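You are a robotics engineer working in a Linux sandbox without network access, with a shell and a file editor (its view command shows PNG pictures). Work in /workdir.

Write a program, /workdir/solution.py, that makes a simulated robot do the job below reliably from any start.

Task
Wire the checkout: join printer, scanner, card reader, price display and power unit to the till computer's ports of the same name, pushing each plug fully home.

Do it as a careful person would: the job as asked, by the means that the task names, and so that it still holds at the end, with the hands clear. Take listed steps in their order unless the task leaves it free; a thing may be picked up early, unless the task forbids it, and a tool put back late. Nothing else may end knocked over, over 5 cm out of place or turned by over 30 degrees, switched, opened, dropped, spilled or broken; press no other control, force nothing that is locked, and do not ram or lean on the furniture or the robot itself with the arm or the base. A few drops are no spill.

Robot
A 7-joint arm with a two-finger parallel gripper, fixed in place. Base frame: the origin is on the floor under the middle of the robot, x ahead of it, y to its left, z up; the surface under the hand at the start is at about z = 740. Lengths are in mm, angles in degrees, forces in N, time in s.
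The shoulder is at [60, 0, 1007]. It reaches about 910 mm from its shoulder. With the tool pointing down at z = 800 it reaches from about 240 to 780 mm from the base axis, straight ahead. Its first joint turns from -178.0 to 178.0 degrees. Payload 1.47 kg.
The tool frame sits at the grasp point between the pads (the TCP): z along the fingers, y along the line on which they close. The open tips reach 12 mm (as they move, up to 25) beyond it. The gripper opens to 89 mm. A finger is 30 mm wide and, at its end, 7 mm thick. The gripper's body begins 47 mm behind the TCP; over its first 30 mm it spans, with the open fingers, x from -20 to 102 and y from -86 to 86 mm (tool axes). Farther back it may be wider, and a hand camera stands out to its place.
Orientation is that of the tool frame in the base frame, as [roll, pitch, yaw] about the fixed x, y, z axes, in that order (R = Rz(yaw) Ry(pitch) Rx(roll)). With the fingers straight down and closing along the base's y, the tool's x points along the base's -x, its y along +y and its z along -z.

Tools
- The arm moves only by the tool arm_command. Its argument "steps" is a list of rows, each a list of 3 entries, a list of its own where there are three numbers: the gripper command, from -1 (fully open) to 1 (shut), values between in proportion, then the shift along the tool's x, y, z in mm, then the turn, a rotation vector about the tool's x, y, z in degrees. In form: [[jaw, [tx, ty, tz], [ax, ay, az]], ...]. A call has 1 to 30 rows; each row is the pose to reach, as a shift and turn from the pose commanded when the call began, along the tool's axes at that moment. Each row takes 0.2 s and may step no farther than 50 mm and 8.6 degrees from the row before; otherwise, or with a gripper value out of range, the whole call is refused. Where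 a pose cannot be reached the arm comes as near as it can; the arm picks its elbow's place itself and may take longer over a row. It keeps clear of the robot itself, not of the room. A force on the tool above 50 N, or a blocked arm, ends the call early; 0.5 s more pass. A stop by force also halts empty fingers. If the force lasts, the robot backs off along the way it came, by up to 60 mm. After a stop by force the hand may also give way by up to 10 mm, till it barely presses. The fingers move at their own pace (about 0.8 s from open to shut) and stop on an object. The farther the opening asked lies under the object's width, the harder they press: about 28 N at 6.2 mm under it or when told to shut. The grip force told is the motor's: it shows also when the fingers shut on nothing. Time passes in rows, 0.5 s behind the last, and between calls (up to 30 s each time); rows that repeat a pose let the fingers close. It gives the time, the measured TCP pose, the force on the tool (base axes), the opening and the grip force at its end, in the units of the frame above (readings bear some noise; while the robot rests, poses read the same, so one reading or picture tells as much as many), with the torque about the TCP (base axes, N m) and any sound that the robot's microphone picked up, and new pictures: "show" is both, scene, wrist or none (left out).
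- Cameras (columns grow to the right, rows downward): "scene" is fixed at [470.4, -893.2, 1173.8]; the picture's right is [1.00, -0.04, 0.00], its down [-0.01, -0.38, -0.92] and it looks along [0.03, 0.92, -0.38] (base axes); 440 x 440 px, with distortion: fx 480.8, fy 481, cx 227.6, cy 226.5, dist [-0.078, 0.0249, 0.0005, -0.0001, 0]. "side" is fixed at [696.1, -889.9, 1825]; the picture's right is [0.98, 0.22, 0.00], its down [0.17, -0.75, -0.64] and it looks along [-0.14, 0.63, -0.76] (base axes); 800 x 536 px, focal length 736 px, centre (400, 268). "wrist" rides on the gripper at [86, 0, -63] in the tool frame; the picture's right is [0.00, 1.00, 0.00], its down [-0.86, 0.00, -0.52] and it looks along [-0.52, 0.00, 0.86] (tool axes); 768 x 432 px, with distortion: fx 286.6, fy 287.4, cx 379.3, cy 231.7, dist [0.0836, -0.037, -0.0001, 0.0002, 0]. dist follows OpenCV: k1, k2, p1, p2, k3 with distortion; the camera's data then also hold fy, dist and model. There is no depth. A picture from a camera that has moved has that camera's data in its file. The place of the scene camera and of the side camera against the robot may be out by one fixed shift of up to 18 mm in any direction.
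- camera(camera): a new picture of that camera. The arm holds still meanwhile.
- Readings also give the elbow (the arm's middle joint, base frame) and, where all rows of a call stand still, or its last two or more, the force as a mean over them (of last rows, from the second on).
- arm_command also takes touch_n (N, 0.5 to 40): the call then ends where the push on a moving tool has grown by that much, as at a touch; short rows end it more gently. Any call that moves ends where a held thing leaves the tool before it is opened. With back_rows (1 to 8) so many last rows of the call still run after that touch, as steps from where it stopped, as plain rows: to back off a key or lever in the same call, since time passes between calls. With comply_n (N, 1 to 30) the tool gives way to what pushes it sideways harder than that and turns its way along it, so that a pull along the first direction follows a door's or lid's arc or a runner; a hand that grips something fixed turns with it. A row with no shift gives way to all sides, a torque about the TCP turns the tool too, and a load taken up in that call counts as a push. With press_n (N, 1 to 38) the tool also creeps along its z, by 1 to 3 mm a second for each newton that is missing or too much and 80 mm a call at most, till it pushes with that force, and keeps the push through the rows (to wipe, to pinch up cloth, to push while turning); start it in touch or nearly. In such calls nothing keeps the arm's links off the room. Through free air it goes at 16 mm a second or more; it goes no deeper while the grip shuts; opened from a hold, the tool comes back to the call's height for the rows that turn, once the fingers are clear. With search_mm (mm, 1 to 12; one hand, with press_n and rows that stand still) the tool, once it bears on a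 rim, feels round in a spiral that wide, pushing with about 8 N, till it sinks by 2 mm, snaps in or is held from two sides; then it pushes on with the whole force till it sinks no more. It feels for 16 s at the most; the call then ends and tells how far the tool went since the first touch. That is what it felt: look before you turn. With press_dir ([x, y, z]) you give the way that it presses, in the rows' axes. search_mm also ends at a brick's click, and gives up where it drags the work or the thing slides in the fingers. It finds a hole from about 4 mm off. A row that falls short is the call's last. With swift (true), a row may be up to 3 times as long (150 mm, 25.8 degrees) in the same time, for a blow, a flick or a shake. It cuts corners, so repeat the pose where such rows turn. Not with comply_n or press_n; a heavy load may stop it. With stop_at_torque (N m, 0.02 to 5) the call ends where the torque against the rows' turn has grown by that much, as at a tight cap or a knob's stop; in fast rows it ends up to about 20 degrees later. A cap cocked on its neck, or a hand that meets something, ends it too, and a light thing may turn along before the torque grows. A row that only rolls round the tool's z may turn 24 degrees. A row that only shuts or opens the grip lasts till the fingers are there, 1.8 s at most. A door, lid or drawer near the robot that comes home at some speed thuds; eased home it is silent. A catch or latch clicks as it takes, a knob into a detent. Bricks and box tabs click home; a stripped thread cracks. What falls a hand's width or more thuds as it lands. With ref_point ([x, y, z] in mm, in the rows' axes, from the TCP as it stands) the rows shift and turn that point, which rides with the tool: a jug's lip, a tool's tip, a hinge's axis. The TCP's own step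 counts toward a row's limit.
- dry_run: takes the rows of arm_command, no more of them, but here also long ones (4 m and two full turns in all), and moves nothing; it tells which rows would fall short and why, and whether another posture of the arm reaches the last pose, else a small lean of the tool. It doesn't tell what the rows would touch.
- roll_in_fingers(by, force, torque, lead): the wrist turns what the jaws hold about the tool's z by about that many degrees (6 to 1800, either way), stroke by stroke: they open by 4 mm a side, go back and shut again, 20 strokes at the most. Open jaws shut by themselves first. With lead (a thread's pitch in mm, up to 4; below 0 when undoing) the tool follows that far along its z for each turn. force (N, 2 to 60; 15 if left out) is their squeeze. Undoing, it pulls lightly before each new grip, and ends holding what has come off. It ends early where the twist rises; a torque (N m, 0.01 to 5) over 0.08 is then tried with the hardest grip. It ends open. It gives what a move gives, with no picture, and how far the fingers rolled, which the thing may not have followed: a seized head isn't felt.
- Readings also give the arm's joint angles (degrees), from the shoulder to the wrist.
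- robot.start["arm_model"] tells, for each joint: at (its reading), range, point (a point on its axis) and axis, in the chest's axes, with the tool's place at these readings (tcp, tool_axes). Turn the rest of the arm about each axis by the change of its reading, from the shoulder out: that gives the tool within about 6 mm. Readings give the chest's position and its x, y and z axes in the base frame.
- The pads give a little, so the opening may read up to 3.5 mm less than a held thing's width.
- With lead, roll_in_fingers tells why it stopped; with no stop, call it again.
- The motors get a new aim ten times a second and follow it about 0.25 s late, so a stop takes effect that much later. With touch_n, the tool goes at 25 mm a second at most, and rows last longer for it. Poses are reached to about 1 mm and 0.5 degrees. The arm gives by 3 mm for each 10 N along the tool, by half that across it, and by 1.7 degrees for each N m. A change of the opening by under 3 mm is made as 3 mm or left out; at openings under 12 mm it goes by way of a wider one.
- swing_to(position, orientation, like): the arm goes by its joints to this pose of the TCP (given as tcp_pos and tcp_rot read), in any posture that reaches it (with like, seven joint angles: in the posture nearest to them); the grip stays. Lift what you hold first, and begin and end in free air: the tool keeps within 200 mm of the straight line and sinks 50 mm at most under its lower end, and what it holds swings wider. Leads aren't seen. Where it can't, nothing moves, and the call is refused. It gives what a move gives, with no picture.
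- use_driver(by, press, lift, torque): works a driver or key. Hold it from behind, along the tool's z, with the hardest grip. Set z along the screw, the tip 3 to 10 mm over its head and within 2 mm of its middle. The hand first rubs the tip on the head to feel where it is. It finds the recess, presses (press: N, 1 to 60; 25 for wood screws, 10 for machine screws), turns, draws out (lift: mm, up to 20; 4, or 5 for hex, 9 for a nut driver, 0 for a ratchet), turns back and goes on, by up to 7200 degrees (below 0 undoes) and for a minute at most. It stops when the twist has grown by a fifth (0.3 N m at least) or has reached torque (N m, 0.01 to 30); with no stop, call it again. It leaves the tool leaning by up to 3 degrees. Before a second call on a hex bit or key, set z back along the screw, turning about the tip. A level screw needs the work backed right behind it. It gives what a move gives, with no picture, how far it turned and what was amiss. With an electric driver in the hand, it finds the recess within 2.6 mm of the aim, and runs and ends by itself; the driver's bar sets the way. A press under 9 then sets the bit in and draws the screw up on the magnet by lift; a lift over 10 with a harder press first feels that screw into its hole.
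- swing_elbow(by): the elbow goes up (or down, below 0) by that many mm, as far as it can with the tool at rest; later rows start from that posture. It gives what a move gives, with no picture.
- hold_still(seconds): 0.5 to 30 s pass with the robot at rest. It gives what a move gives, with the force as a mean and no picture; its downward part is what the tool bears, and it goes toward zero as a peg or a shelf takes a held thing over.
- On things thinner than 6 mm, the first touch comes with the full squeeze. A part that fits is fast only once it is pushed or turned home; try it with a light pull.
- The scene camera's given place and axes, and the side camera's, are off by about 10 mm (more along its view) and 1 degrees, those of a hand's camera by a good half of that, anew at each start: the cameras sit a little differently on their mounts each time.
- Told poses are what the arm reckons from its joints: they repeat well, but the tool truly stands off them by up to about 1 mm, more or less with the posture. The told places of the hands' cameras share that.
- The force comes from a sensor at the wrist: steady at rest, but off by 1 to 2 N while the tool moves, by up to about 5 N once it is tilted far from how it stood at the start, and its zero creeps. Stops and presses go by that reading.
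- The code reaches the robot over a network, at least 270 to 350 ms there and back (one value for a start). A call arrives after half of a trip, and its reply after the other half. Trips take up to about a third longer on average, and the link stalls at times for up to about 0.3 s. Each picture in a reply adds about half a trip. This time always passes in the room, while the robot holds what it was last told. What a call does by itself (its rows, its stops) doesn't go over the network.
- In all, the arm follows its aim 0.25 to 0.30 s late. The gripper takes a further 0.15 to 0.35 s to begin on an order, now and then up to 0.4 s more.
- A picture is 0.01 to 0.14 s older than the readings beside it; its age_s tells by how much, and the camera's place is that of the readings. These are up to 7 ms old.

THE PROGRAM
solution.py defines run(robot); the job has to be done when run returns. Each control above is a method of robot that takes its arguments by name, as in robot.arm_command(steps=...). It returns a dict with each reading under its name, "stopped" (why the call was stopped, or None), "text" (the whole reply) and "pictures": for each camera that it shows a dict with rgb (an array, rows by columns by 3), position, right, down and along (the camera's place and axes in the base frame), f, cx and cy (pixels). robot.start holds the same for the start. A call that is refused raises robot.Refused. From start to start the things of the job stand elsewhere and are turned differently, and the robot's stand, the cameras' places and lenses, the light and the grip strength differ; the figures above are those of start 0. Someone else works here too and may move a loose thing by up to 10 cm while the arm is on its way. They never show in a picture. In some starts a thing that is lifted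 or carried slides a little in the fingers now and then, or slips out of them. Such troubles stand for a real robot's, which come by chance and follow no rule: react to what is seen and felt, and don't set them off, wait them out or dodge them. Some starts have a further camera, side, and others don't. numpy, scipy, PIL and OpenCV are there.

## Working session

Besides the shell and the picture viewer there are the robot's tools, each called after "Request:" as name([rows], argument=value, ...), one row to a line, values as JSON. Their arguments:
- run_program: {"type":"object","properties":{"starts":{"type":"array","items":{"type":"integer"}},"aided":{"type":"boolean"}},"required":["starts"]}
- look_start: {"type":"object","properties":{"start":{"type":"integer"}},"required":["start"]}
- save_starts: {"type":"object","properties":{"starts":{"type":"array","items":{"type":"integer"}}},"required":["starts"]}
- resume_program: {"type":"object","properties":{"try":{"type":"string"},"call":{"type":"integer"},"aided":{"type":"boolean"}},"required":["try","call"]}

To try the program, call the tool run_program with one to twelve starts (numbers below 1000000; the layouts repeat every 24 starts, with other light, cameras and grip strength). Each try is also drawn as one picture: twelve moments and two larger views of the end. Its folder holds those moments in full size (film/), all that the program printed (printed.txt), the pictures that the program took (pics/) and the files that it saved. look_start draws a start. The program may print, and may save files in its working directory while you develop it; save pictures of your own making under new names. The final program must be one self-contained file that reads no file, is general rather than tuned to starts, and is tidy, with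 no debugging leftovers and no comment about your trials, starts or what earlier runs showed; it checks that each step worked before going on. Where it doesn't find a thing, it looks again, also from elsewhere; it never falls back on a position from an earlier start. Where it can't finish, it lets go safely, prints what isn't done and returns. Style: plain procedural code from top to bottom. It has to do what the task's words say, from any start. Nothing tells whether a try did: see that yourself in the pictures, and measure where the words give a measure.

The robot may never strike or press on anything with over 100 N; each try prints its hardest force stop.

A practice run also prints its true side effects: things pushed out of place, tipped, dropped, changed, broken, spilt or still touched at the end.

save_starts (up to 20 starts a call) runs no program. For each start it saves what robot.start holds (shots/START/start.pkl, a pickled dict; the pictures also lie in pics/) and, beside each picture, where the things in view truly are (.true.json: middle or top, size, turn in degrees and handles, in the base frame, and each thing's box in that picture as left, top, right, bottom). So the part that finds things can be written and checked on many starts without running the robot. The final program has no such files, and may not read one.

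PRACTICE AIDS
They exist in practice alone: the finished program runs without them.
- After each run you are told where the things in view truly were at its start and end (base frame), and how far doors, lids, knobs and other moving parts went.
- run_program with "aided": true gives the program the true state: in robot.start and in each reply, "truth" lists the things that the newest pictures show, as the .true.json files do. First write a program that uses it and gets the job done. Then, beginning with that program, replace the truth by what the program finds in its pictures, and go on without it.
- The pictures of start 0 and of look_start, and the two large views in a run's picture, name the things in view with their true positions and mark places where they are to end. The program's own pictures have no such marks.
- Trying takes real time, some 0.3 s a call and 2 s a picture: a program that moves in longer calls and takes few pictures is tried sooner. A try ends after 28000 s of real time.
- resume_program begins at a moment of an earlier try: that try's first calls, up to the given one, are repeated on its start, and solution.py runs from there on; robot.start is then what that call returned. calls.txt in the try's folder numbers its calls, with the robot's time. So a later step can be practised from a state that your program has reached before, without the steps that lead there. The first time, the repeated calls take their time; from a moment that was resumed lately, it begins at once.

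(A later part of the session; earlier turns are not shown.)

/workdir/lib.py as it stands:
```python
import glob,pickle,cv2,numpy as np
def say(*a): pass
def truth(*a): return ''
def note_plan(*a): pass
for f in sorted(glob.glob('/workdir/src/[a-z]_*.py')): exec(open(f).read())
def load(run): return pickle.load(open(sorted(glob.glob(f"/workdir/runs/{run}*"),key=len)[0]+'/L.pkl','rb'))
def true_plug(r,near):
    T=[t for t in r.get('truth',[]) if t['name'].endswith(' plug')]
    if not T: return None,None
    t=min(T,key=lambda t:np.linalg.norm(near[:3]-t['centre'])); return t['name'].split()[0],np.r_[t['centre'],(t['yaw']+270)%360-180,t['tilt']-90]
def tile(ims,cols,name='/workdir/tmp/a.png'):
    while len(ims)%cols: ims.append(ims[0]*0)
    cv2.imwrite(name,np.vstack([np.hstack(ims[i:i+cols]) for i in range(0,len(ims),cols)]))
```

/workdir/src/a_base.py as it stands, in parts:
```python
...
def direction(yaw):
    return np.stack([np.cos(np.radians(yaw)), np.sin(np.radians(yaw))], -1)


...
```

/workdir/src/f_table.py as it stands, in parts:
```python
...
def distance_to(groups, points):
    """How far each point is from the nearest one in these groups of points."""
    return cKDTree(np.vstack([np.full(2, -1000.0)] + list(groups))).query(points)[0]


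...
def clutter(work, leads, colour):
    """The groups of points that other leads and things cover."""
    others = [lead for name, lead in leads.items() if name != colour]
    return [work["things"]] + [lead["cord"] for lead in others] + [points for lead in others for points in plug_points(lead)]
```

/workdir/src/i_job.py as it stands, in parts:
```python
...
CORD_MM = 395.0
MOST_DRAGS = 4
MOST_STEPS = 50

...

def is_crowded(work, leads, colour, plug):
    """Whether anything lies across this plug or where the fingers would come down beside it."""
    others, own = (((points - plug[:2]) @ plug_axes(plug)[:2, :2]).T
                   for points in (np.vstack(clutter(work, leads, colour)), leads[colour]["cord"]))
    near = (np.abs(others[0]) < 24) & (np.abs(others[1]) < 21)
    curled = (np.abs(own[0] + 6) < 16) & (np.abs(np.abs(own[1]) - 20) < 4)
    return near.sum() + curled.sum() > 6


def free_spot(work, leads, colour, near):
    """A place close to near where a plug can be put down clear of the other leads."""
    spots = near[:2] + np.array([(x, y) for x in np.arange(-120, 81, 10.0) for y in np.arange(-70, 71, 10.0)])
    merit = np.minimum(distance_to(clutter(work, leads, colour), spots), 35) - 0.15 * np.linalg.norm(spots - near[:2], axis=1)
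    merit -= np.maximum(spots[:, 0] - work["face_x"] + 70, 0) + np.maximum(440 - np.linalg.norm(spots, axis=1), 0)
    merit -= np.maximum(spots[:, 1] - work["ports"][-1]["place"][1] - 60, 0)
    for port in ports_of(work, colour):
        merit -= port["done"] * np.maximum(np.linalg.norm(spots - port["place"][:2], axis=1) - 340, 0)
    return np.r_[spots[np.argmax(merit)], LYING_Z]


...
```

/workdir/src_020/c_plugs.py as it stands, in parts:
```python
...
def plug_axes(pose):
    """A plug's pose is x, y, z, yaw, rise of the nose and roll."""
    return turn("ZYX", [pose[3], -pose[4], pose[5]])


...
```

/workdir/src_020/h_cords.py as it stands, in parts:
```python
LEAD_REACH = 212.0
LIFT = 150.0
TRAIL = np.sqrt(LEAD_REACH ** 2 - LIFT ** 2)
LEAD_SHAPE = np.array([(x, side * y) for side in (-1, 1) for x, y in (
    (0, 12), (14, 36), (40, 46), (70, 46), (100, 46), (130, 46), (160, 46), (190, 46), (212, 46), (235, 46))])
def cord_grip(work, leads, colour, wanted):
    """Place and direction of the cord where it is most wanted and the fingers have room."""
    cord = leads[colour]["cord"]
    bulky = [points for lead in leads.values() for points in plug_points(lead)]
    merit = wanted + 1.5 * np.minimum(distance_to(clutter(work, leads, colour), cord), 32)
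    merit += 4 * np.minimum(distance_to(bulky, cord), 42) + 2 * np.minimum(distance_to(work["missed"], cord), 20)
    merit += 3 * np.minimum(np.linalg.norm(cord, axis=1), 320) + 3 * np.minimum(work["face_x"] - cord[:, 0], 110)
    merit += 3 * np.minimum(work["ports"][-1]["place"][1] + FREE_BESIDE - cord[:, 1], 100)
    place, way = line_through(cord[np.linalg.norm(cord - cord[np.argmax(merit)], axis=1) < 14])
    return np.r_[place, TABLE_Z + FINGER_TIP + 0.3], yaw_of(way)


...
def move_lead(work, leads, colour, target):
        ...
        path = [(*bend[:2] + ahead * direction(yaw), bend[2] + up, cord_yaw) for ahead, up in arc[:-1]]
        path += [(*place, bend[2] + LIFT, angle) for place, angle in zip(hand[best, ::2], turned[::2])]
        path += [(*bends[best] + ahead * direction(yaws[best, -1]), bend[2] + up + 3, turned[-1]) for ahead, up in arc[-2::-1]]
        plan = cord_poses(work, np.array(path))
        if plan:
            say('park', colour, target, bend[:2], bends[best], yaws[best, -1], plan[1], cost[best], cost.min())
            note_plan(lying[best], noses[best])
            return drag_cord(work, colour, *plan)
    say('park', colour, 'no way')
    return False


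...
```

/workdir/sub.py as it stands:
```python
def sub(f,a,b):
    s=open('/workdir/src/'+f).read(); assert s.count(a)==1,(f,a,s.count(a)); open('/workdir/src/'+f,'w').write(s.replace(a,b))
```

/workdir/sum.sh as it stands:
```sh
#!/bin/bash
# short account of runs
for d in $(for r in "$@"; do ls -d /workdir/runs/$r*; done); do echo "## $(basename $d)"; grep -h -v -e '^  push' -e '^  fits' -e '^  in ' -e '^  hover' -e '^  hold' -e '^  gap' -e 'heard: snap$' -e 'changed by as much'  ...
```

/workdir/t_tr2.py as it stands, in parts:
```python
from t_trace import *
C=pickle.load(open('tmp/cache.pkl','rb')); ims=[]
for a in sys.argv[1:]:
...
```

View /workdir/tmp/a.png

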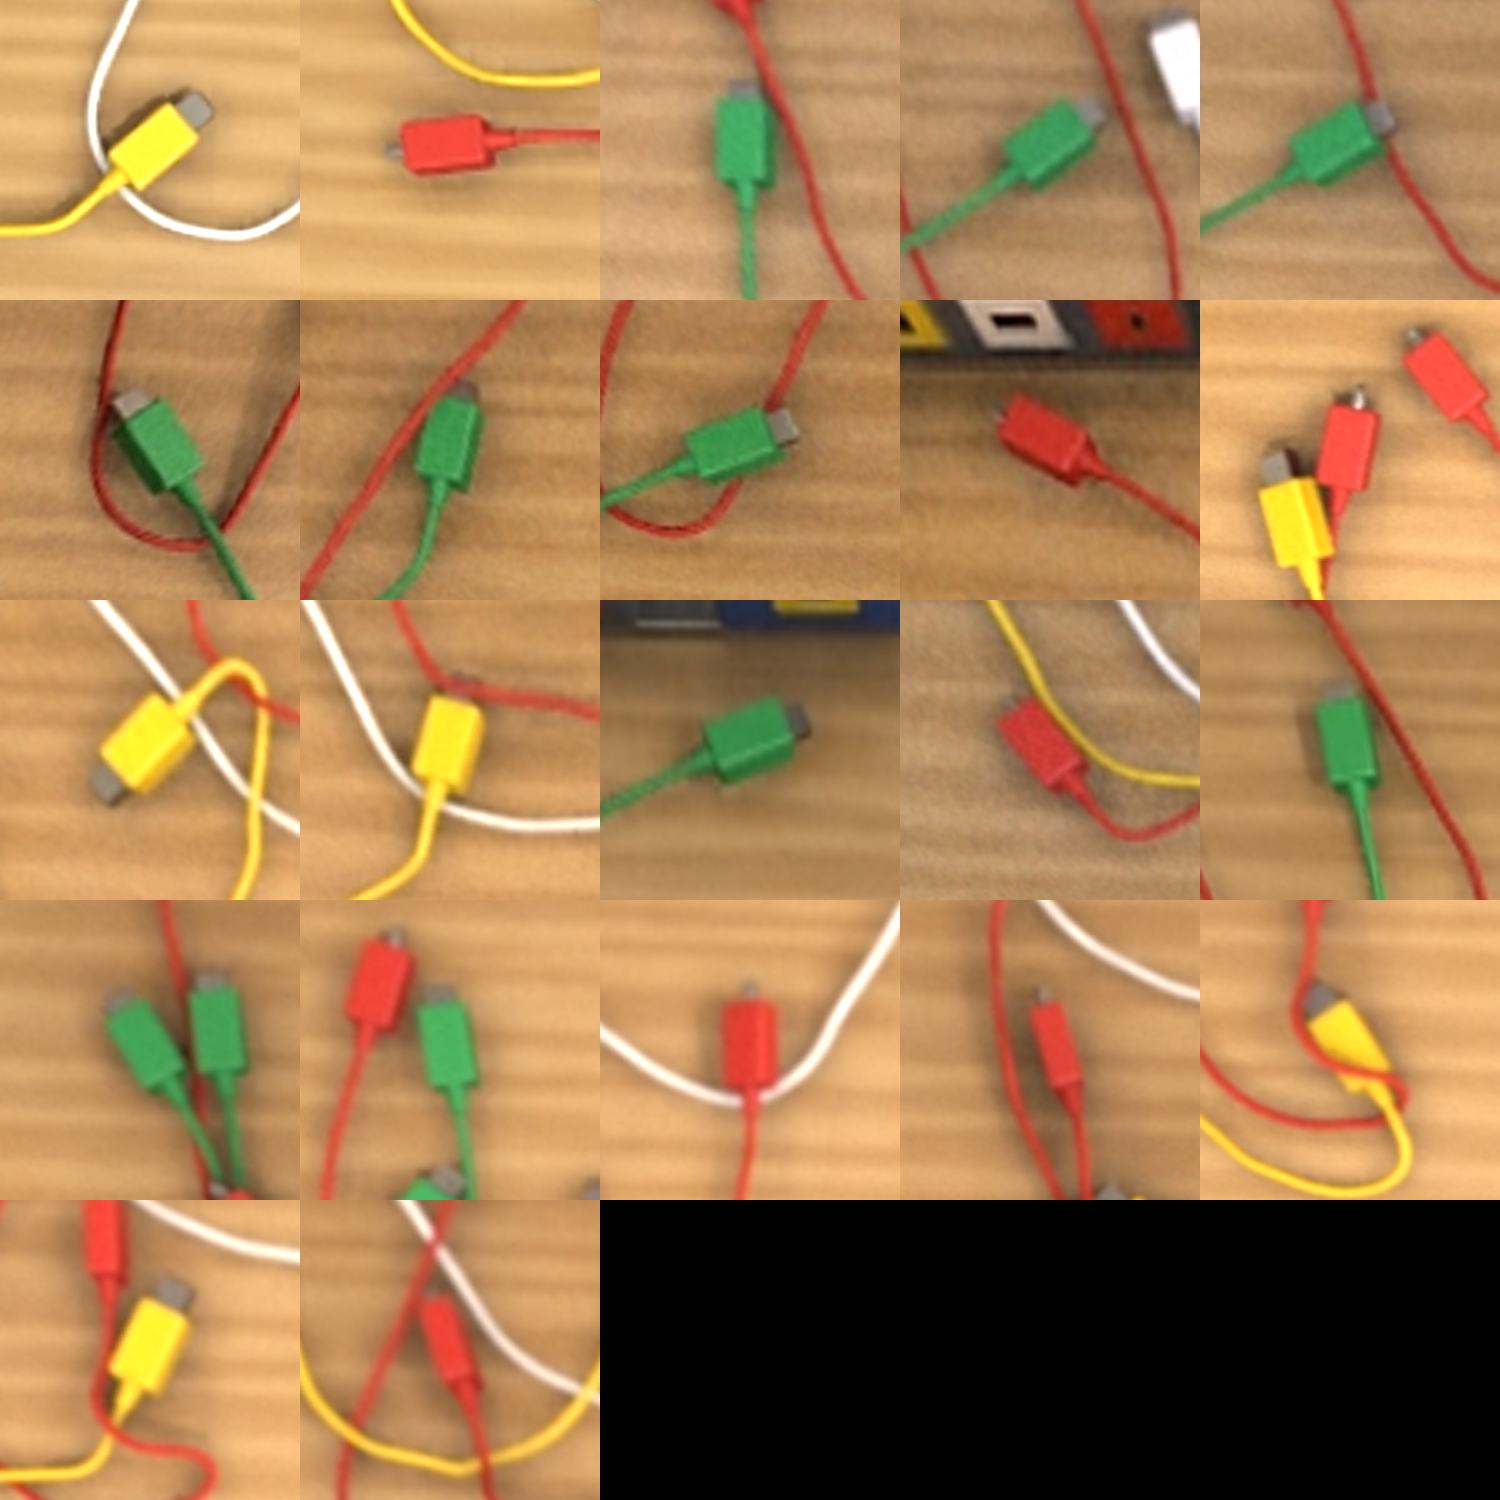

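```bash
cd /workdir && python3 - <<'EOF'
from sub import sub
s=open('src/i_job.py').read()
a=s.index('def is_crowded('); b=s.index('def free_spot(')
s=s[:a]+'''def is_crowded(work, leads, colour, plug):
    """Whether a cord lies across this plug, or another plug where the fingers would come down beside it."""
    def count_in(groups, back, front, aside):
        along, across = ((np.vstack(groups) - plug[:2]) @ plug_axes(plug)[:2, :2]).T
        return np.sum((back < along) & (along < front) & (np.abs(across) < aside))

    bodies = [other[:2] + np.outer([-12, 0, 12], direction(other[3])) for lead in leads.values() for other in lead["plugs"]]
    return count_in(clutter(work, leads, colour), -12, 12, 6) > 4 or count_in(bodies, -26, 16, 31) > 3


'''+s[b:]
open('src/i_job.py','w').write(s)
sub('h_cords.py','''    say('park', colour, 'no way')
''','''    say('park', colour, 'no way')
    work["drags"][colour] = MOST_DRAGS
''')
sub('i_job.py','MOST_DRAGS = 4\n','')
sub('h_cords.py','LIFT = 150.0\n','LIFT = 150.0\nMOST_DRAGS = 4\n')
sub('h_cords.py','2 * np.minimum(distance_to(work["missed"], cord), 20)','4 * np.minimum(distance_to(work["missed"], cord), 20)')
from lib import *
C=pickle.load(open('tmp/cache.pkl','rb'))
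out=[]
for a in ['018_start13:10:453:-262', '018_start15:5:571:-13', '018_start15:7:578:-98', '018_start15:8:531:-29', '018_start6:5:524:-51', '018_start6:7:577:-124', '018_start6:8:524:-81', '019_start1:7:404:-59', '019_start1:16:586:-9', '019_start1:21:572:-45', '020_start14:15:535:-83', '020_start17:5:583:-140', '020_start37:10:516:-129', '020_start37:13:508:-158', '020_start37:21:551:-228', '020_start37:23:518:-136', '020_start37:32:443:-153']:
    run,k,x,y=a.split(':'); n,w,l=C[run][int(k)-1]
    _,c,p=min((np.hypot(p[0]-float(x),p[1]-float(y)),c,p) for c in l for p in l[c]['plugs'])
    if is_crowded(w,l,c,p): out.append(a)
print(out)
EOF
./build.sh; rm -rf src_021; cp -r src src_021
```

```text
['019_start1:7:404:-59', '020_start37:10:516:-129']
```

Request:
run_program(starts=[37,61,31,36,22,23,24,32], aided=true)

```text
start 37: the program ran to its end; ended at 694 s after 330 calls; force stops 0; side effects: none; picture: runs/021_start37/film.png
truly, at the start (base frame, mm): blue lead middle [485.0, 248.0, 743.0]; blue plug middle [582.0, 332.0, 746.0], turned -71.0 degrees; blue plug middle [613.0, 241.0, 746.0], turned -71.0 degrees; green lead middle [440.0, -48.0, 745.0]; green plug middle [574.0, -40.0, 746.0], turned -106.0 degrees; green plug middle [532.0, -131.0, 746.0], turned -107.0 degrees; yellow lead middle [504.0, 62.0, 743.0]; yellow plug middle [595.0, 163.0, 746.0], turned -63.0 degrees; yellow plug middle [628.0, 72.0, 746.0], turned -60.0 degrees; white lead middle [487.0, -317.0, 743.0]; white plug middle [610.0, -280.0, 746.0], turned -96.0 degrees; white plug middle [601.0, -376.0, 746.0], turned -96.0 degrees; red lead middle [538.0, -36.0, 743.0]; red plug middle [664.0, -7.0, 746.0], turned -94.0 degrees; red plug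 middle [648.0, -100.0, 746.0], turned -101.0 degrees; orange gum box middle [508.0, -560.0, 758.0], turned -92.0 degrees
truly, at the end (base frame, mm): blue lead middle [590.0, 170.0, 753.0]; blue plug middle [696.0, 285.0, 770.0], turned -90.0 degrees; blue plug middle [696.0, 58.0, 770.0], turned -91.0 degrees; green lead middle [581.0, 90.0, 754.0]; green plug middle [696.0, 155.0, 771.0], turned -90.0 degrees; green plug middle [696.0, 12.0, 771.0], turned -90.0 degrees; yellow lead middle [585.0, -130.0, 753.0]; yellow plug middle [698.0, -35.0, 770.0], turned -90.0 degrees; yellow plug middle [698.0, -225.0, 770.0], turned -90.0 degrees; white lead middle [594.0, -201.0, 753.0]; white plug middle [696.0, -81.0, 771.0], turned -89.0 degrees; white plug middle [696.0, -325.0, 771.0], turned -91.0 degrees; red lead middle [606.0, -274.0, 755.0]; red plug middle [696.0, -127.0, 770.0], turned -90.0 degrees; red plug middle [697.0, -422.0, 771.0], turned -91.0 degrees
All ten plugs are home.

start 61: the program ran to its end; ended at 688 s after 330 calls; force stops 0; side effects: none; picture: runs/021_start61/film.png
truly, at the start (base frame, mm): blue lead middle [485.0, 247.0, 743.0]; blue plug middle [582.0, 331.0, 746.0], turned -71.0 degrees; blue plug middle [613.0, 241.0, 746.0], turned -71.0 degrees; green lead middle [440.0, -48.0, 745.0]; green plug middle [574.0, -40.0, 746.0], turned -106.0 degrees; green plug middle [532.0, -132.0, 746.0], turned -107.0 degrees; yellow lead middle [504.0, 62.0, 743.0]; yellow plug middle [595.0, 163.0, 746.0], turned -63.0 degrees; yellow plug middle [628.0, 72.0, 746.0], turned -60.0 degrees; white lead middle [487.0, -317.0, 743.0]; white plug middle [610.0, -281.0, 746.0], turned -96.0 degrees;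 white plug middle [601.0, -376.0, 746.0], turned -96.0 degrees; red lead middle [538.0, -36.0, 743.0]; red plug middle [664.0, -8.0, 746.0], turned -94.0 degrees; red plug middle [647.0, -100.0, 746.0], turned -101.0 degrees
truly, at the end (base frame, mm): blue lead middle [590.0, 169.0, 753.0]; blue plug middle [696.0, 285.0, 771.0], turned -89.0 degrees; blue plug middle [696.0, 57.0, 770.0], turned -91.0 degrees; green lead middle [581.0, 89.0, 754.0]; green plug middle [695.0, 155.0, 771.0], turned -90.0 degrees; green plug middle [696.0, 11.0, 771.0], turned -90.0 degrees; yellow lead middle [586.0, -130.0, 753.0]; yellow plug middle [698.0, -35.0, 770.0], turned -90.0 degrees; yellow plug middle [698.0, -225.0, 770.0], turned -90.0 degrees; white lead middle [593.0, -201.0, 753.0]; white plug middle [696.0, -81.0, 771.0], turned -89.0 degrees; white plug middle [696.0, -325.0, 771.0], turned -91.0 degrees; red lead middle [606.0, -274.0, 755.0]; red plug middle [697.0, -127.0, 770.0], turned -90.0 degrees; red plug middle [696.0, -422.0, 771.0], turned -90.0 degrees
All ten plugs are home.

start 31: the program ran to its end; ended at 757 s after 355 calls; force stops 0; side effects: none; picture: runs/021_start31/film.png
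truly, at the start (base frame, mm): blue lead middle [492.0, 351.0, 743.0]; blue plug middle [620.0, 351.0, 746.0], turned -112.0 degrees; blue plug middle [584.0, 262.0, 746.0], turned -112.0 degrees; green lead middle [554.0, -192.0, 743.0]; green plug middle [647.0, -105.0, 746.0], turned -69.0 degrees; green plug middle [682.0, -195.0, 746.0], turned -69.0 degrees; yellow lead middle [547.0, 178.0, 744.0]; yellow plug middle [664.0, 233.0, 746.0], turned -85.0 degrees; yellow plug middle [671.0, 137.0, 746.0], turned -85.0 degrees; white lead middle [420.0, -225.0, 743.0]; white plug middle [543.0, -190.0, 747.0], turned -96.0 degrees; white plug middle [533.0, -285.0, 746.0], turned -96.0 degrees; red lead middle [510.0, 75.0, 743.0]; red plug middle [635.0, 70.0, 746.0], turned -117.0 degrees; red plug middle [600.0, -19.0, 746.0], turned -114.0 degrees
truly, at the end (base frame, mm): blue lead middle [590.0, 223.0, 753.0]; blue plug middle [696.0, 335.0, 770.0], turned -89.0 degrees; blue plug middle [696.0, 107.0, 771.0], turned -90.0 degrees; green lead middle [581.0, 128.0, 755.0]; green plug middle [696.0, 205.0, 771.0], turned -89.0 degrees; green plug middle [696.0, 61.0, 771.0], turned -90.0 degrees; yellow lead middle [585.0, -75.0, 751.0]; yellow plug middle [698.0, 15.0, 770.0], turned -90.0 degrees; yellow plug middle [697.0, -175.0, 770.0], turned -90.0 degrees; white lead middle [593.0, -149.0, 754.0]; white plug middle [696.0, -31.0, 771.0], turned -89.0 degrees; white plug middle [696.0, -275.0, 771.0], turned -90.0 degrees; red lead middle [606.0, -225.0, 754.0]; red plug middle [696.0, -77.0, 770.0], turned -90.0 degrees; red plug middle [696.0, -372.0, 771.0], turned -90.0 degrees
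All ten plugs are home.

start 36: the program ran to its end; ended at 772 s after 353 calls; force stops 0; side effects: none; picture: runs/021_start36/film.png
truly, at the start (base frame, mm): blue lead middle [557.0, 373.0, 743.0]; blue plug middle [683.0, 395.0, 746.0], turned -102.0 degrees; blue plug middle [663.0, 301.0, 746.0], turned -102.0 degrees; green lead middle [480.0, -194.0, 743.0]; green plug middle [550.0, -87.0, 746.0], turned -55.0 degrees; green plug middle [604.0, -166.0, 747.0], turned -55.0 degrees; yellow lead middle [464.0, 21.0, 743.0]; yellow plug middle [568.0, 99.0, 746.0], turned -75.0 degrees; yellow plug middle [593.0, 6.0, 746.0], turned -75.0 degrees; white lead middle [546.0, -235.0, 744.0]; white plug middle [672.0, -255.0, 746.0], turned -121.0 degrees; white plug middle [624.0, -338.0, 746.0], turned -121.0 degrees; red lead middle [568.0, 44.0, 747.0]; red plug middle [685.0, 84.0, 746.0], turned -93.0 degrees; red plug middle [681.0, -12.0, 746.0], turned -93.0 degrees
truly, at the end (base frame, mm): blue lead middle [590.0, 221.0, 753.0]; blue plug middle [696.0, 335.0, 771.0], turned -90.0 degrees; blue plug middle [696.0, 108.0, 770.0], turned -91.0 degrees; green lead middle [582.0, 138.0, 754.0]; green plug middle [696.0, 205.0, 771.0], turned -90.0 degrees; green plug middle [696.0, 61.0, 771.0], turned -90.0 degrees; yellow lead middle [585.0, -83.0, 753.0]; yellow plug middle [698.0, 15.0, 770.0], turned -90.0 degrees; yellow plug middle [698.0, -175.0, 770.0], turned -90.0 degrees; white lead middle [594.0, -150.0, 751.0]; white plug middle [696.0, -31.0, 770.0], turned -89.0 degrees; white plug middle [696.0, -274.0, 769.0], turned -90.0 degrees; red lead middle [607.0, -225.0, 755.0]; red plug middle [696.0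, -77.0, 770.0], turned -90.0 degrees; red plug middle [696.0, -372.0, 770.0], turned -90.0 degrees
All ten plugs are home.

start 22: the program ran to its end; ended at 665 s after 319 calls; force stops 0; side effects: none; picture: runs/021_start22/film.png
truly, at the start (base frame, mm): blue lead middle [529.0, 349.0, 743.0]; blue plug middle [657.0, 352.0, 746.0], turned -110.0 degrees; blue plug middle [623.0, 262.0, 746.0], turned -110.0 degrees; green lead middle [485.0, -82.0, 744.0]; green plug middle [607.0, -108.0, 746.0], turned -119.0 degrees; green plug middle [558.0, -189.0, 746.0], turned -122.0 degrees; yellow lead middle [523.0, 174.0, 743.0]; yellow plug middle [652.0, 188.0, 746.0], turned -105.0 degrees; yellow plug middle [627.0, 96.0, 746.0], turned -105.0 degrees; white lead middle [543.0, -374.0, 743.0]; white plug middle [624.0, -275.0, 746.0], turned -62.0 degrees; white plug middle [670.0, -359.0, 746.0], turned -62.0 degrees; red lead middle [511.0, 2.0, 743.0]; red plug middle [633.0, 40.0, 746.0], turned -91.0 degrees; red plug middle [626.0, -54.0, 746.0], turned -98.0 degrees
truly, at the end (base frame, mm): blue lead middle [590.0, 224.0, 752.0]; blue plug middle [696.0, 335.0, 770.0], turned -89.0 degrees; blue plug middle [696.0, 108.0, 770.0], turned -90.0 degrees; green lead middle [582.0, 139.0, 753.0]; green plug middle [696.0, 205.0, 771.0], turned -90.0 degrees; green plug middle [696.0, 62.0, 771.0], turned -90.0 degrees; yellow lead middle [585.0, -86.0, 753.0]; yellow plug middle [698.0, 15.0, 771.0], turned -90.0 degrees; yellow plug middle [698.0, -175.0, 770.0], turned -90.0 degrees; white lead middle [593.0, -150.0, 753.0]; white plug middle [696.0, -31.0, 771.0], turned -90.0 degrees; white plug middle [696.0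, -275.0, 770.0], turned -91.0 degrees; red lead middle [606.0, -223.0, 752.0]; red plug middle [697.0, -77.0, 770.0], turned -90.0 degrees; red plug middle [696.0, -372.0, 770.0], turned -90.0 degrees
All ten plugs are home.

start 23: the program ran to its end; ended at 932 s after 420 calls; force stops 0; side effects: none; picture: runs/021_start23/film.png
truly, at the start (base frame, mm): blue lead middle [419.0, 282.0, 744.0]; blue plug middle [519.0, 387.0, 746.0], turned -59.0 degrees; blue plug middle [527.0, 283.0, 746.0], turned -56.0 degrees; green lead middle [509.0, -173.0, 743.0]; green plug middle [618.0, -88.0, 746.0], turned -65.0 degrees; green plug middle [626.0, -189.0, 746.0], turned -70.0 degrees; yellow lead middle [457.0, 177.0, 744.0]; yellow plug middle [567.0, 230.0, 746.0], turned -88.0 degrees; yellow plug middle [588.0, 136.0, 746.0], turned -90.0 degrees; white lead middle [543.0, -285.0, 743.0]; white plug middle [666.0, -254.0, 746.0], turned -96.0 degrees; white plug middle [654.0, -350.0, 746.0], turned -99.0 degrees; red lead middle [516.0, 61.0, 743.0]; red plug middle [640.0, 92.0, 746.0], turned -98.0 degrees; red plug middle [627.0, -3.0, 746.0], turned -98.0 degrees
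truly, at the end (base frame, mm): blue lead middle [591.0, 266.0, 753.0]; blue plug middle [696.0, 385.0, 770.0], turned -90.0 degrees; blue plug middle [696.0, 158.0, 771.0], turned -91.0 degrees; green lead middle [581.0, 181.0, 754.0]; green plug middle [695.0, 255.0, 771.0], turned -90.0 degrees; green plug middle [696.0, 111.0, 771.0], turned -90.0 degrees; yellow lead middle [586.0, -35.0, 753.0]; yellow plug middle [698.0, 65.0, 771.0], turned -90.0 degrees; yellow plug middle [698.0, -125.0, 770.0], turned -90.0 degrees; white lead middle [594.0, -102.0, 752.0]; white plug middle [696.0, 19.0, 770.0], turned -89.0 degrees; white plug middle [696.0, -225.0, 771.0], turned -91.0 degrees; red lead middle [606.0, -173.0, 754.0]; red plug middle [696.0, -27.0, 771.0], turned -90.0 degrees; red plug middle [697.0, -322.0, 770.0], turned -91.0 degrees
All ten plugs are home.

start 24: the program ran to its end; ended at 672 s after 324 calls; force stops 0; side effects: none; picture: runs/021_start24/film.png
truly, at the start (base frame, mm): blue lead middle [473.0, 233.0, 743.0]; blue plug middle [599.0, 213.0, 746.0], turned -121.0 degrees; blue plug middle [550.0, 131.0, 746.0], turned -121.0 degrees; green lead middle [409.0, -72.0, 743.0]; green plug middle [528.0, -31.0, 747.0], turned -102.0 degrees; green plug middle [526.0, -127.0, 746.0], turned -92.0 degrees; yellow lead middle [538.0, -3.0, 743.0]; yellow plug middle [660.0, 45.0, 746.0], turned -82.0 degrees; yellow plug middle [657.0, -50.0, 746.0], turned -90.0 degrees; white lead middle [491.0, -415.0, 743.0]; white plug middle [563.0, -310.0, 746.0], turned -57.0 degrees; white plug middle [616.0, -390.0, 746.0], turned -57.0 degrees; red lead middle [559.0, 29.0, 744.0]; red plug middle [671.0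, 90.0, 746.0], turned -83.0 degrees; red plug middle [684.0, -5.0, 746.0], turned -83.0 degrees
truly, at the end (base frame, mm): blue lead middle [590.0, 169.0, 753.0]; blue plug middle [696.0, 285.0, 770.0], turned -90.0 degrees; blue plug middle [696.0, 58.0, 771.0], turned -91.0 degrees; green lead middle [582.0, 90.0, 754.0]; green plug middle [696.0, 155.0, 771.0], turned -90.0 degrees; green plug middle [696.0, 11.0, 771.0], turned -90.0 degrees; yellow lead middle [585.0, -132.0, 754.0]; yellow plug middle [698.0, -35.0, 771.0], turned -90.0 degrees; yellow plug middle [698.0, -225.0, 770.0], turned -90.0 degrees; white lead middle [593.0, -200.0, 753.0]; white plug middle [696.0, -81.0, 771.0], turned -89.0 degrees; white plug middle [696.0, -325.0, 771.0], turned -91.0 degrees; red lead middle [606.0, -275.0, 754.0]; red plug middle [696.0, -127.0, 770.0], turned -90.0 degrees; red plug middle [697.0, -422.0, 770.0], turned -90.0 degrees
All ten plugs are home.

start 32: the program ran to its end; ended at 697 s after 347 calls; force stops 0; side effects: none; picture: runs/021_start32/film.png
truly, at the start (base frame, mm): blue lead middle [484.0, 283.0, 743.0]; blue plug middle [601.0, 334.0, 746.0], turned -89.0 degrees; blue plug middle [604.0, 238.0, 746.0], turned -89.0 degrees; green lead middle [427.0, -50.0, 743.0]; green plug middle [555.0, -54.0, 746.0], turned -114.0 degrees; green plug middle [515.0, -142.0, 746.0], turned -114.0 degrees; yellow lead middle [560.0, 131.0, 743.0]; yellow plug middle [685.0, 167.0, 746.0], turned -96.0 degrees; yellow plug middle [675.0, 71.0, 746.0], turned -96.0 degrees; white lead middle [523.0, -358.0, 743.0]; white plug middle [651.0, -363.0, 746.0], turned -114.0 degrees; white plug middle [612.0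, -450.0, 746.0], turned -114.0 degrees; red lead middle [578.0, -149.0, 745.0]; red plug middle [646.0, -55.0, 746.0], turned -62.0 degrees; red plug middle [691.0, -140.0, 746.0], turned -61.0 degrees
truly, at the end (base frame, mm): blue lead middle [590.0, 172.0, 753.0]; blue plug middle [696.0, 285.0, 770.0], turned -89.0 degrees; blue plug middle [696.0, 57.0, 770.0], turned -90.0 degrees; green lead middle [583.0, 96.0, 754.0]; green plug middle [696.0, 155.0, 771.0], turned -90.0 degrees; green plug middle [695.0, 11.0, 771.0], turned -90.0 degrees; yellow lead middle [585.0, -135.0, 753.0]; yellow plug middle [698.0, -35.0, 770.0], turned -90.0 degrees; yellow plug middle [698.0, -225.0, 770.0], turned -90.0 degrees; white lead middle [593.0, -205.0, 754.0]; white plug middle [696.0, -81.0, 771.0], turned -90.0 degrees; white plug middle [696.0, -325.0, 771.0], turned -90.0 degrees; red lead middle [614.0, -274.0, 751.0]; red plug middle [696.0, -127.0, 770.0], turned -90.0 degrees; red plug middle [697.0, -422.0, 770.0], turned -90.0 degrees
All ten plugs are home.
```

```bash
cd /workdir; ./sum.sh 021_ | sed 's/survey \[[0-9 ]*\] //g'; python3 maps.py 0.5 4 021_start23:2,3,4,5,6,7,8,9,10,11,12,13
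```

```text
## 021_start22
0.25 P19 [2] unwind-r [3] park-yb [4] b>334 [5] b>106 [6] park-gr [7] park-wr [8] r>-77 [9] r>-372 [10] w>-31 [11] w>-275 [12] y>-175 [13] y>14 [14] g>204 [15] g>60 end calls 318 clock 660.80 real 762 cpu 50 done rwyrwygbgb 

## 021_start23
0.19 P19 [2] unwind-y [3] park-bb [4] park-yb [5] b>158 [6] regrip-b [7] b>385 [8] park-rg [9] g>256 [10] g>112 [11] w>20 [12] w>-223 #249 [677.6, -224.9, 787.6] F [-3.0, 1.2, -0.9] w 18.90 the tool went since the first touch: [-0.3, -1.4, 0.0] [13] w>-223 [14] r>-25 [15] regrip-r [16] r>-320 [17] y>-123 [18] y>66 end calls 419 clock 928.40 real 1022 cpu 61 done rwyrwygbgb 

## 021_start24
0.11 P19 [2] park-gw [3] w>-81 [4] w>-325 [5] park-ry #97 [263.8, 179.4, 881.5] F [0.2, -0.1, -0.1] w 3.50 REACH the arm would meet the robot's body; short by 17.0 mm and 0.0 degrees) #99 [263.9, 179.4, 881.6] F [0.1, -0.1, 0.1] w 19.50 REACH the arm would meet the robot's body; short by 45.0 mm and 0.0 degrees) [6] y>-225 [7] y>-35 [8] b>56 [9] b>284 [10] g>154 [11] g>10 [12] regrip-r [13] r>-421 [14] r>-127 end calls 323 clock 668.60 real 721 cpu 41 done rwyrwygbgb 

## 021_start31
0.15 P19 [2] unwind-r [3] park-yb [4] park-rb [5] b>334 [6] b>106 [7] park-wg [8] g>204 [9] plan green [672.4 -147.9 746.5 -68.8] 60.96 False None [10] plan green [672.5 -147.6 746.5 -69.5] 60.96 False None [11] tug-g [12] g>60 [13] y>14 [14] y>-174 [15] w>-31 [16] w>-274 [17] r>-372 [18] r>-76 end calls 354 clock 752.60 real 791 cpu 56 done rwyrwygbgb 

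## 021_start32
0.09 P19 [2] park-yb [3] b>283 [4] b>55 [5] g>153 [6] g>9 [7] park-wr [8] r>-423 [9] r>-127 [10] w>-81 [11] regrip-w [12] tug-w [13] w>-325 [14] w>-81 [15] y>-225 [16] y>-35 end calls 346 clock 693.20 real 786 cpu 49 done rwyrwygbgb 

## 021_start36
0.10 P19 [2] unwind-g [3] park-rb [4] b>107 [5] b>335 [6] park-ww [7] park-gw [8] w>-30 [9] w>-274 #175 [685.1, -273.0, 793.4] F [-3.2, -8.5, -3.0] w 18.90 the tool went since the first touch: [4.7, 1.4, -1.6] [10] y>-174 [11] y>15 [12] g>205 [13] g>61 [14] regrip-r [15] r>-371 [16] r>-76 end calls 352 clock 767.90 real 825 cpu 54 done rwyrwygbgb 

## 021_start37
0.10 P18 [2] unwind-y [3] park-gw [4] park-rw [5] w>-79 [6] w>-323 [7] y>-223 [8] y>-33 [9] b>58 [10] b>286 [11] g>156 [12] g>12 [13] regrip-r [14] r>-419 [15] r>-125 end calls 329 clock 690.20 real 746 cpu 44 done rwyrwygbgb 

## 021_start61
0.20 P19 [2] unwind-y [3] park-gw [4] park-rw [5] w>-80 [6] w>-324 [7] y>-224 [8] y>-34 [9] b>57 [10] b>285 [11] g>155 [12] g>11 [13] regrip-r [14] r>-421 [15] r>-126 end calls 329 clock 684.80 real 783 cpu 44 done rwyrwygbgb 
```

View /workdir/tmp/a.png

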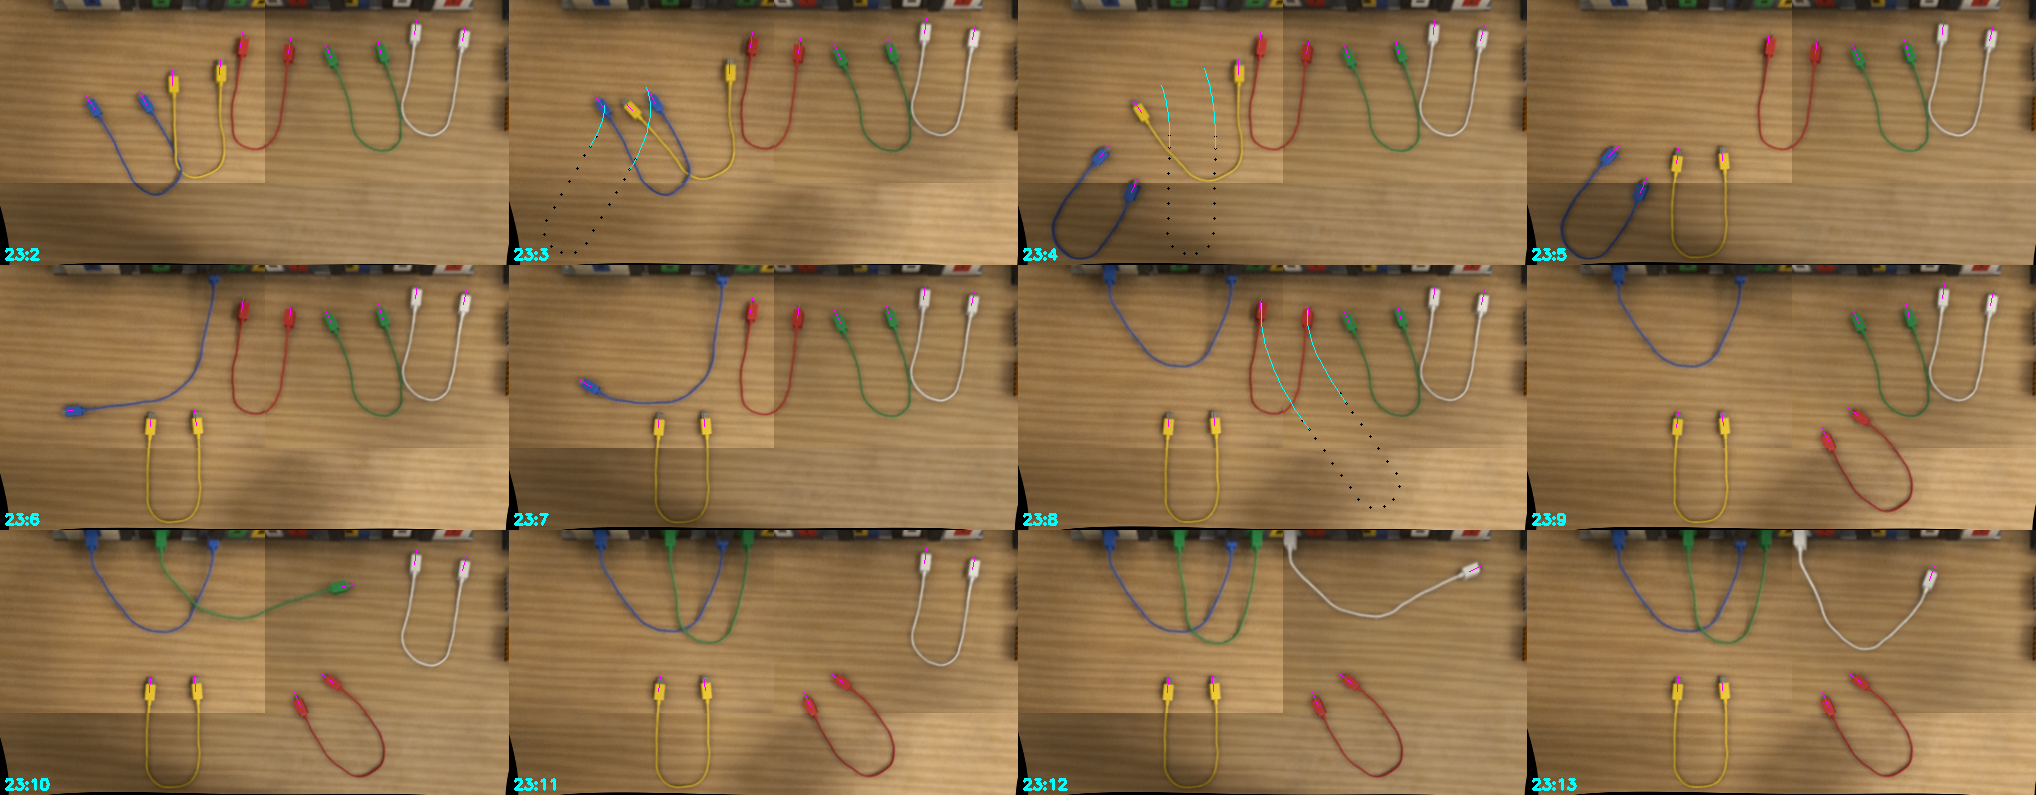

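```bash
cd /workdir && sed -n '/== step 12 /,/== step 13 /p' runs/021_start23/log.txt | cut -c1-150 | head -14;  sed -n '/== step 10 /,/== step 14 /p' runs/021_start32/log.txt | grep -v '  push' | cut -c1-170; sed -n '/== step 9 /,/== step 10 /p' runs/021_start36/log.txt | cut -c1-150 | head -9;  sed -n '/== step 4 /,/== step 5 /p' runs/020_start29/log.txt | cut -c1-150 | head -9; cat t_pics.py; python3 maps.py 0.6 3 021_start32:10,11,12
```

```text
== step 12 call 235 y:(413,185,5)(411,277,-5) w:(653,-327,-66) r:(430,-90,52)(382,-25,23) g/b
plan white [652.9 -327.4 746.5 -66.1] -223.06 True (15, 0, -1)
  hover [652.8 -328.7 749.5 -68.3 -14.8 0.3] 0.85 1.376113
  fits [40.6 23.8 28.4 26.8 26.8 34.1 26.5]
  hold [-3.3 0 24.1] 29.51 [-3.8 -0.2 23.6] 28.76 [666.3 -189 803.4 0.8] [665 -189 800 0 15]
  in [4.4 0.6 2.6] [-8.9, -0.2, -1.7]
  push [4.4 0.6 2.6] [-11.7, 0.1, -0.1]
  push [4.4 0.6 2.6] [-15.3, 0.3, 1.0]
  push [4.4 0.6 2.5] [-19.3, 0.5, 2.1]
  push [4.3 0.7 2.5] [-23.1, 1.0, 3.3]
  #249 [677.6, -224.9, 787.6] F [-3.0, 1.2, -0.9] w 18.90 the tool went since the first touch: [-0.3, -1.4, 0.0]
  push [4.5 1.3 3] [-13.1, 2.1, 2.2]
  push [4.5 1.3 2.9] [-14.4, 1.5, 2.5]
  push [4.5 1.3 2.8] [-18.2, 1.7, 3.8]
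== step 10 call 201 y:(431,177,-17)(427,101,12) w:(472,-371,-12)(467,-449,24) g/b
plan white [471.9 -370.5 746.5 -12.5] -81.90 True (15, 0, 1)
  hover [471.7 -369 749.6 -10.6 -12.4 -0.7] 1.00 1.3994107
  fits [55.9 58.5 46.3 41.5 56.1 61 43.9]
  hold [-3.2 -0 24.4] 27.41 [-3.9 -0.7 29.8] 4.10 [670.4 -116.5 797.9 23.5] [666 -116 799 0 13]
  #208 [623.3, -81.2, 773.6] F [0.2, 0.0, 1.6] w 18.70 stopped in row 4: the force on the tool changed by as much as was asked; the commanded pose now lies on the row's l
== step 11 call 217 y:(431,177,-16)(427,100,12) w:(640,-80,21)(479,-440,-99) g/b
plan white [478.8 -440.5 746.5 -98.9] -325.88 False (15, 0, -1)
  hover [476.5 -436.5 746.2 -100.2 -0.5 -0.1] 0.71 1.3999124
== step 12 call 234 y:(431,177,-16)(427,100,12) w:(639,-81,27)(517,-413,-54) g/b
tug white [517.2 -412.9] [478 -349.9 765.1] [-65.1 54.6]
  cord True 3.60
== step 13 call 248 y:(431,177,-17)(427,100,12) w:(639,-82,26)(456,-356,-49) g/b
plan white [456 -355.5 746.5 -48.9] -325.88 True (15, 0, 1)
  hover [454.9 -354.6 746.8 -49 -0.3 -0.4] 0.80 1.3991029
  fits [75.4 58.5 61 63.4 61 46.3 63.4]
  hold [-3 0 23.3] 15.22 [-4.4 -0.9 24.4] 12.44 [669.2 -293.2 802.4 2.9] [665 -293 803 0 0]
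  in [3.7 0.4 0.6] [-6.9, 2.2, 0.5]
  #265 [691.2, -325.0, 793.7] F [-10.5, 0.4, 0.3] w 18.70 heard: snap
  gap white -0.94 0.78 1.0593628 -2.00 0.9051532
== step 14 call 276 y:(431,177,-16)(427,101,11) w:(639,-82,22) g/b w/r
== step 9 call 160 g:(409,-230,4)(410,-133,-9) y:(591,5,13)(565,98,6) w:(457,-355,-106) r:(361,265,-29)(412,330,-35) 
plan white [457.2 -355 746.5 -105.9] -274.41 True (30, 0, -1)
  hover [456.6 -350.5 746.1 -106.8 -0.9 0.2] 0.68 1.3985821
  fits [62 34 38.1 27 43.9 29.3 21.9]
  hold [0.3 0 27.4] 30.92 [1.2 0.6 26.1] 28.26 [665.5 -239.9 803.2 2.5] [663 -241 803 -1 1]
  #169 [679.1, -275.4, 794.1] F [-2.4, -0.2, -0.2] w 19.20 stopped in row 8: the force on the tool changed by as much as was asked; the commanded pose
  in [6 0.5 0.3] [-2.4, -0.2, -0.2]
  push [6 0.5 0.3] [-12.7, 0.6, 2.0]
  push [5.9 0.5 0.2] [-15.5, 1.3, 2.7]
== step 4 call 55 b:(381,400,-11)(415,473,-37) g:(653,-66,-11)(654,28,-0) y:(408,332,-7)(420,265,13) w:(644,-207,-22)(675,-118,-10) r:(637,129,5)(628,
plan blue [414.8 473.3 746.5 -37.1] 485.06 True (30, 0, -1)
  hover [416.4 471 746.5 -39.1 1 -0.2] 0.98 1.3956455
  fits [55.9 43.9 39 36.6 43.9 36.6 18.2]
  hold [0.2 0 27.5] 28.89 [-0.4 -0.8 27.4] 29.65 [667.9 450.1 803.2 -0.8] [664 451 803 0 -1]
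  #64 [677.1, 486.0, 793.8] F [-0.4, 0.4, -0.5] w 18.70 stopped in row 8: the force on the tool changed by as much as was asked; the commanded pose no
  in [6.5 -0.1 0.9] [-0.4, 0.4, -0.5]
  push [6.4 -0.9 0.6] [-9.1, -1.9, 1.3]
  push [6.4 -0.9 0.5] [-13.1, -2.8, 1.3]
from lib import *
import sys
ims=[]; sc=float(sys.argv[1]); cols=int(sys.argv[2])
for a in sys.argv[3:]:
    run,ks=a.split(':'); L,W,S,M=load(run)
    for k in map(int,ks.split(',')):
        n0=S[k-1][0]; n1=S[k][0] if k<len(S) else len(L)
        for i in range(n0,n1):
            p=L[i][2].get('pictures',{}).get('wrist')
            if p and p['position'][2]<1000:
                im=np.ascontiguousarray(p['rgb'][110:432,220:540][::-1,::-1,::-1]); im=cv2.resize(im,None,fx=sc,fy=sc,interpolation=cv2.INTER_AREA)
                cv2.putText(im,'%d #%d'%(k,i+1),(4,im.shape[0]-6),0,0.5,(255,255,0),2); ims.append(im)
                T=[t for t in L[i][2].get('truth',[]) if t['name'].endswith('plug')]
                T.sort(key=lambda t:np.linalg.norm(np.array(t['centre'])-L[i][2]['tcp_pos']))
                print(k,i+1,L[i][2]['tcp_pos'],[(t['name'],t['centre'],t['yaw'],t['tilt']) for t in T[:1]])
tile(ims,cols)
```

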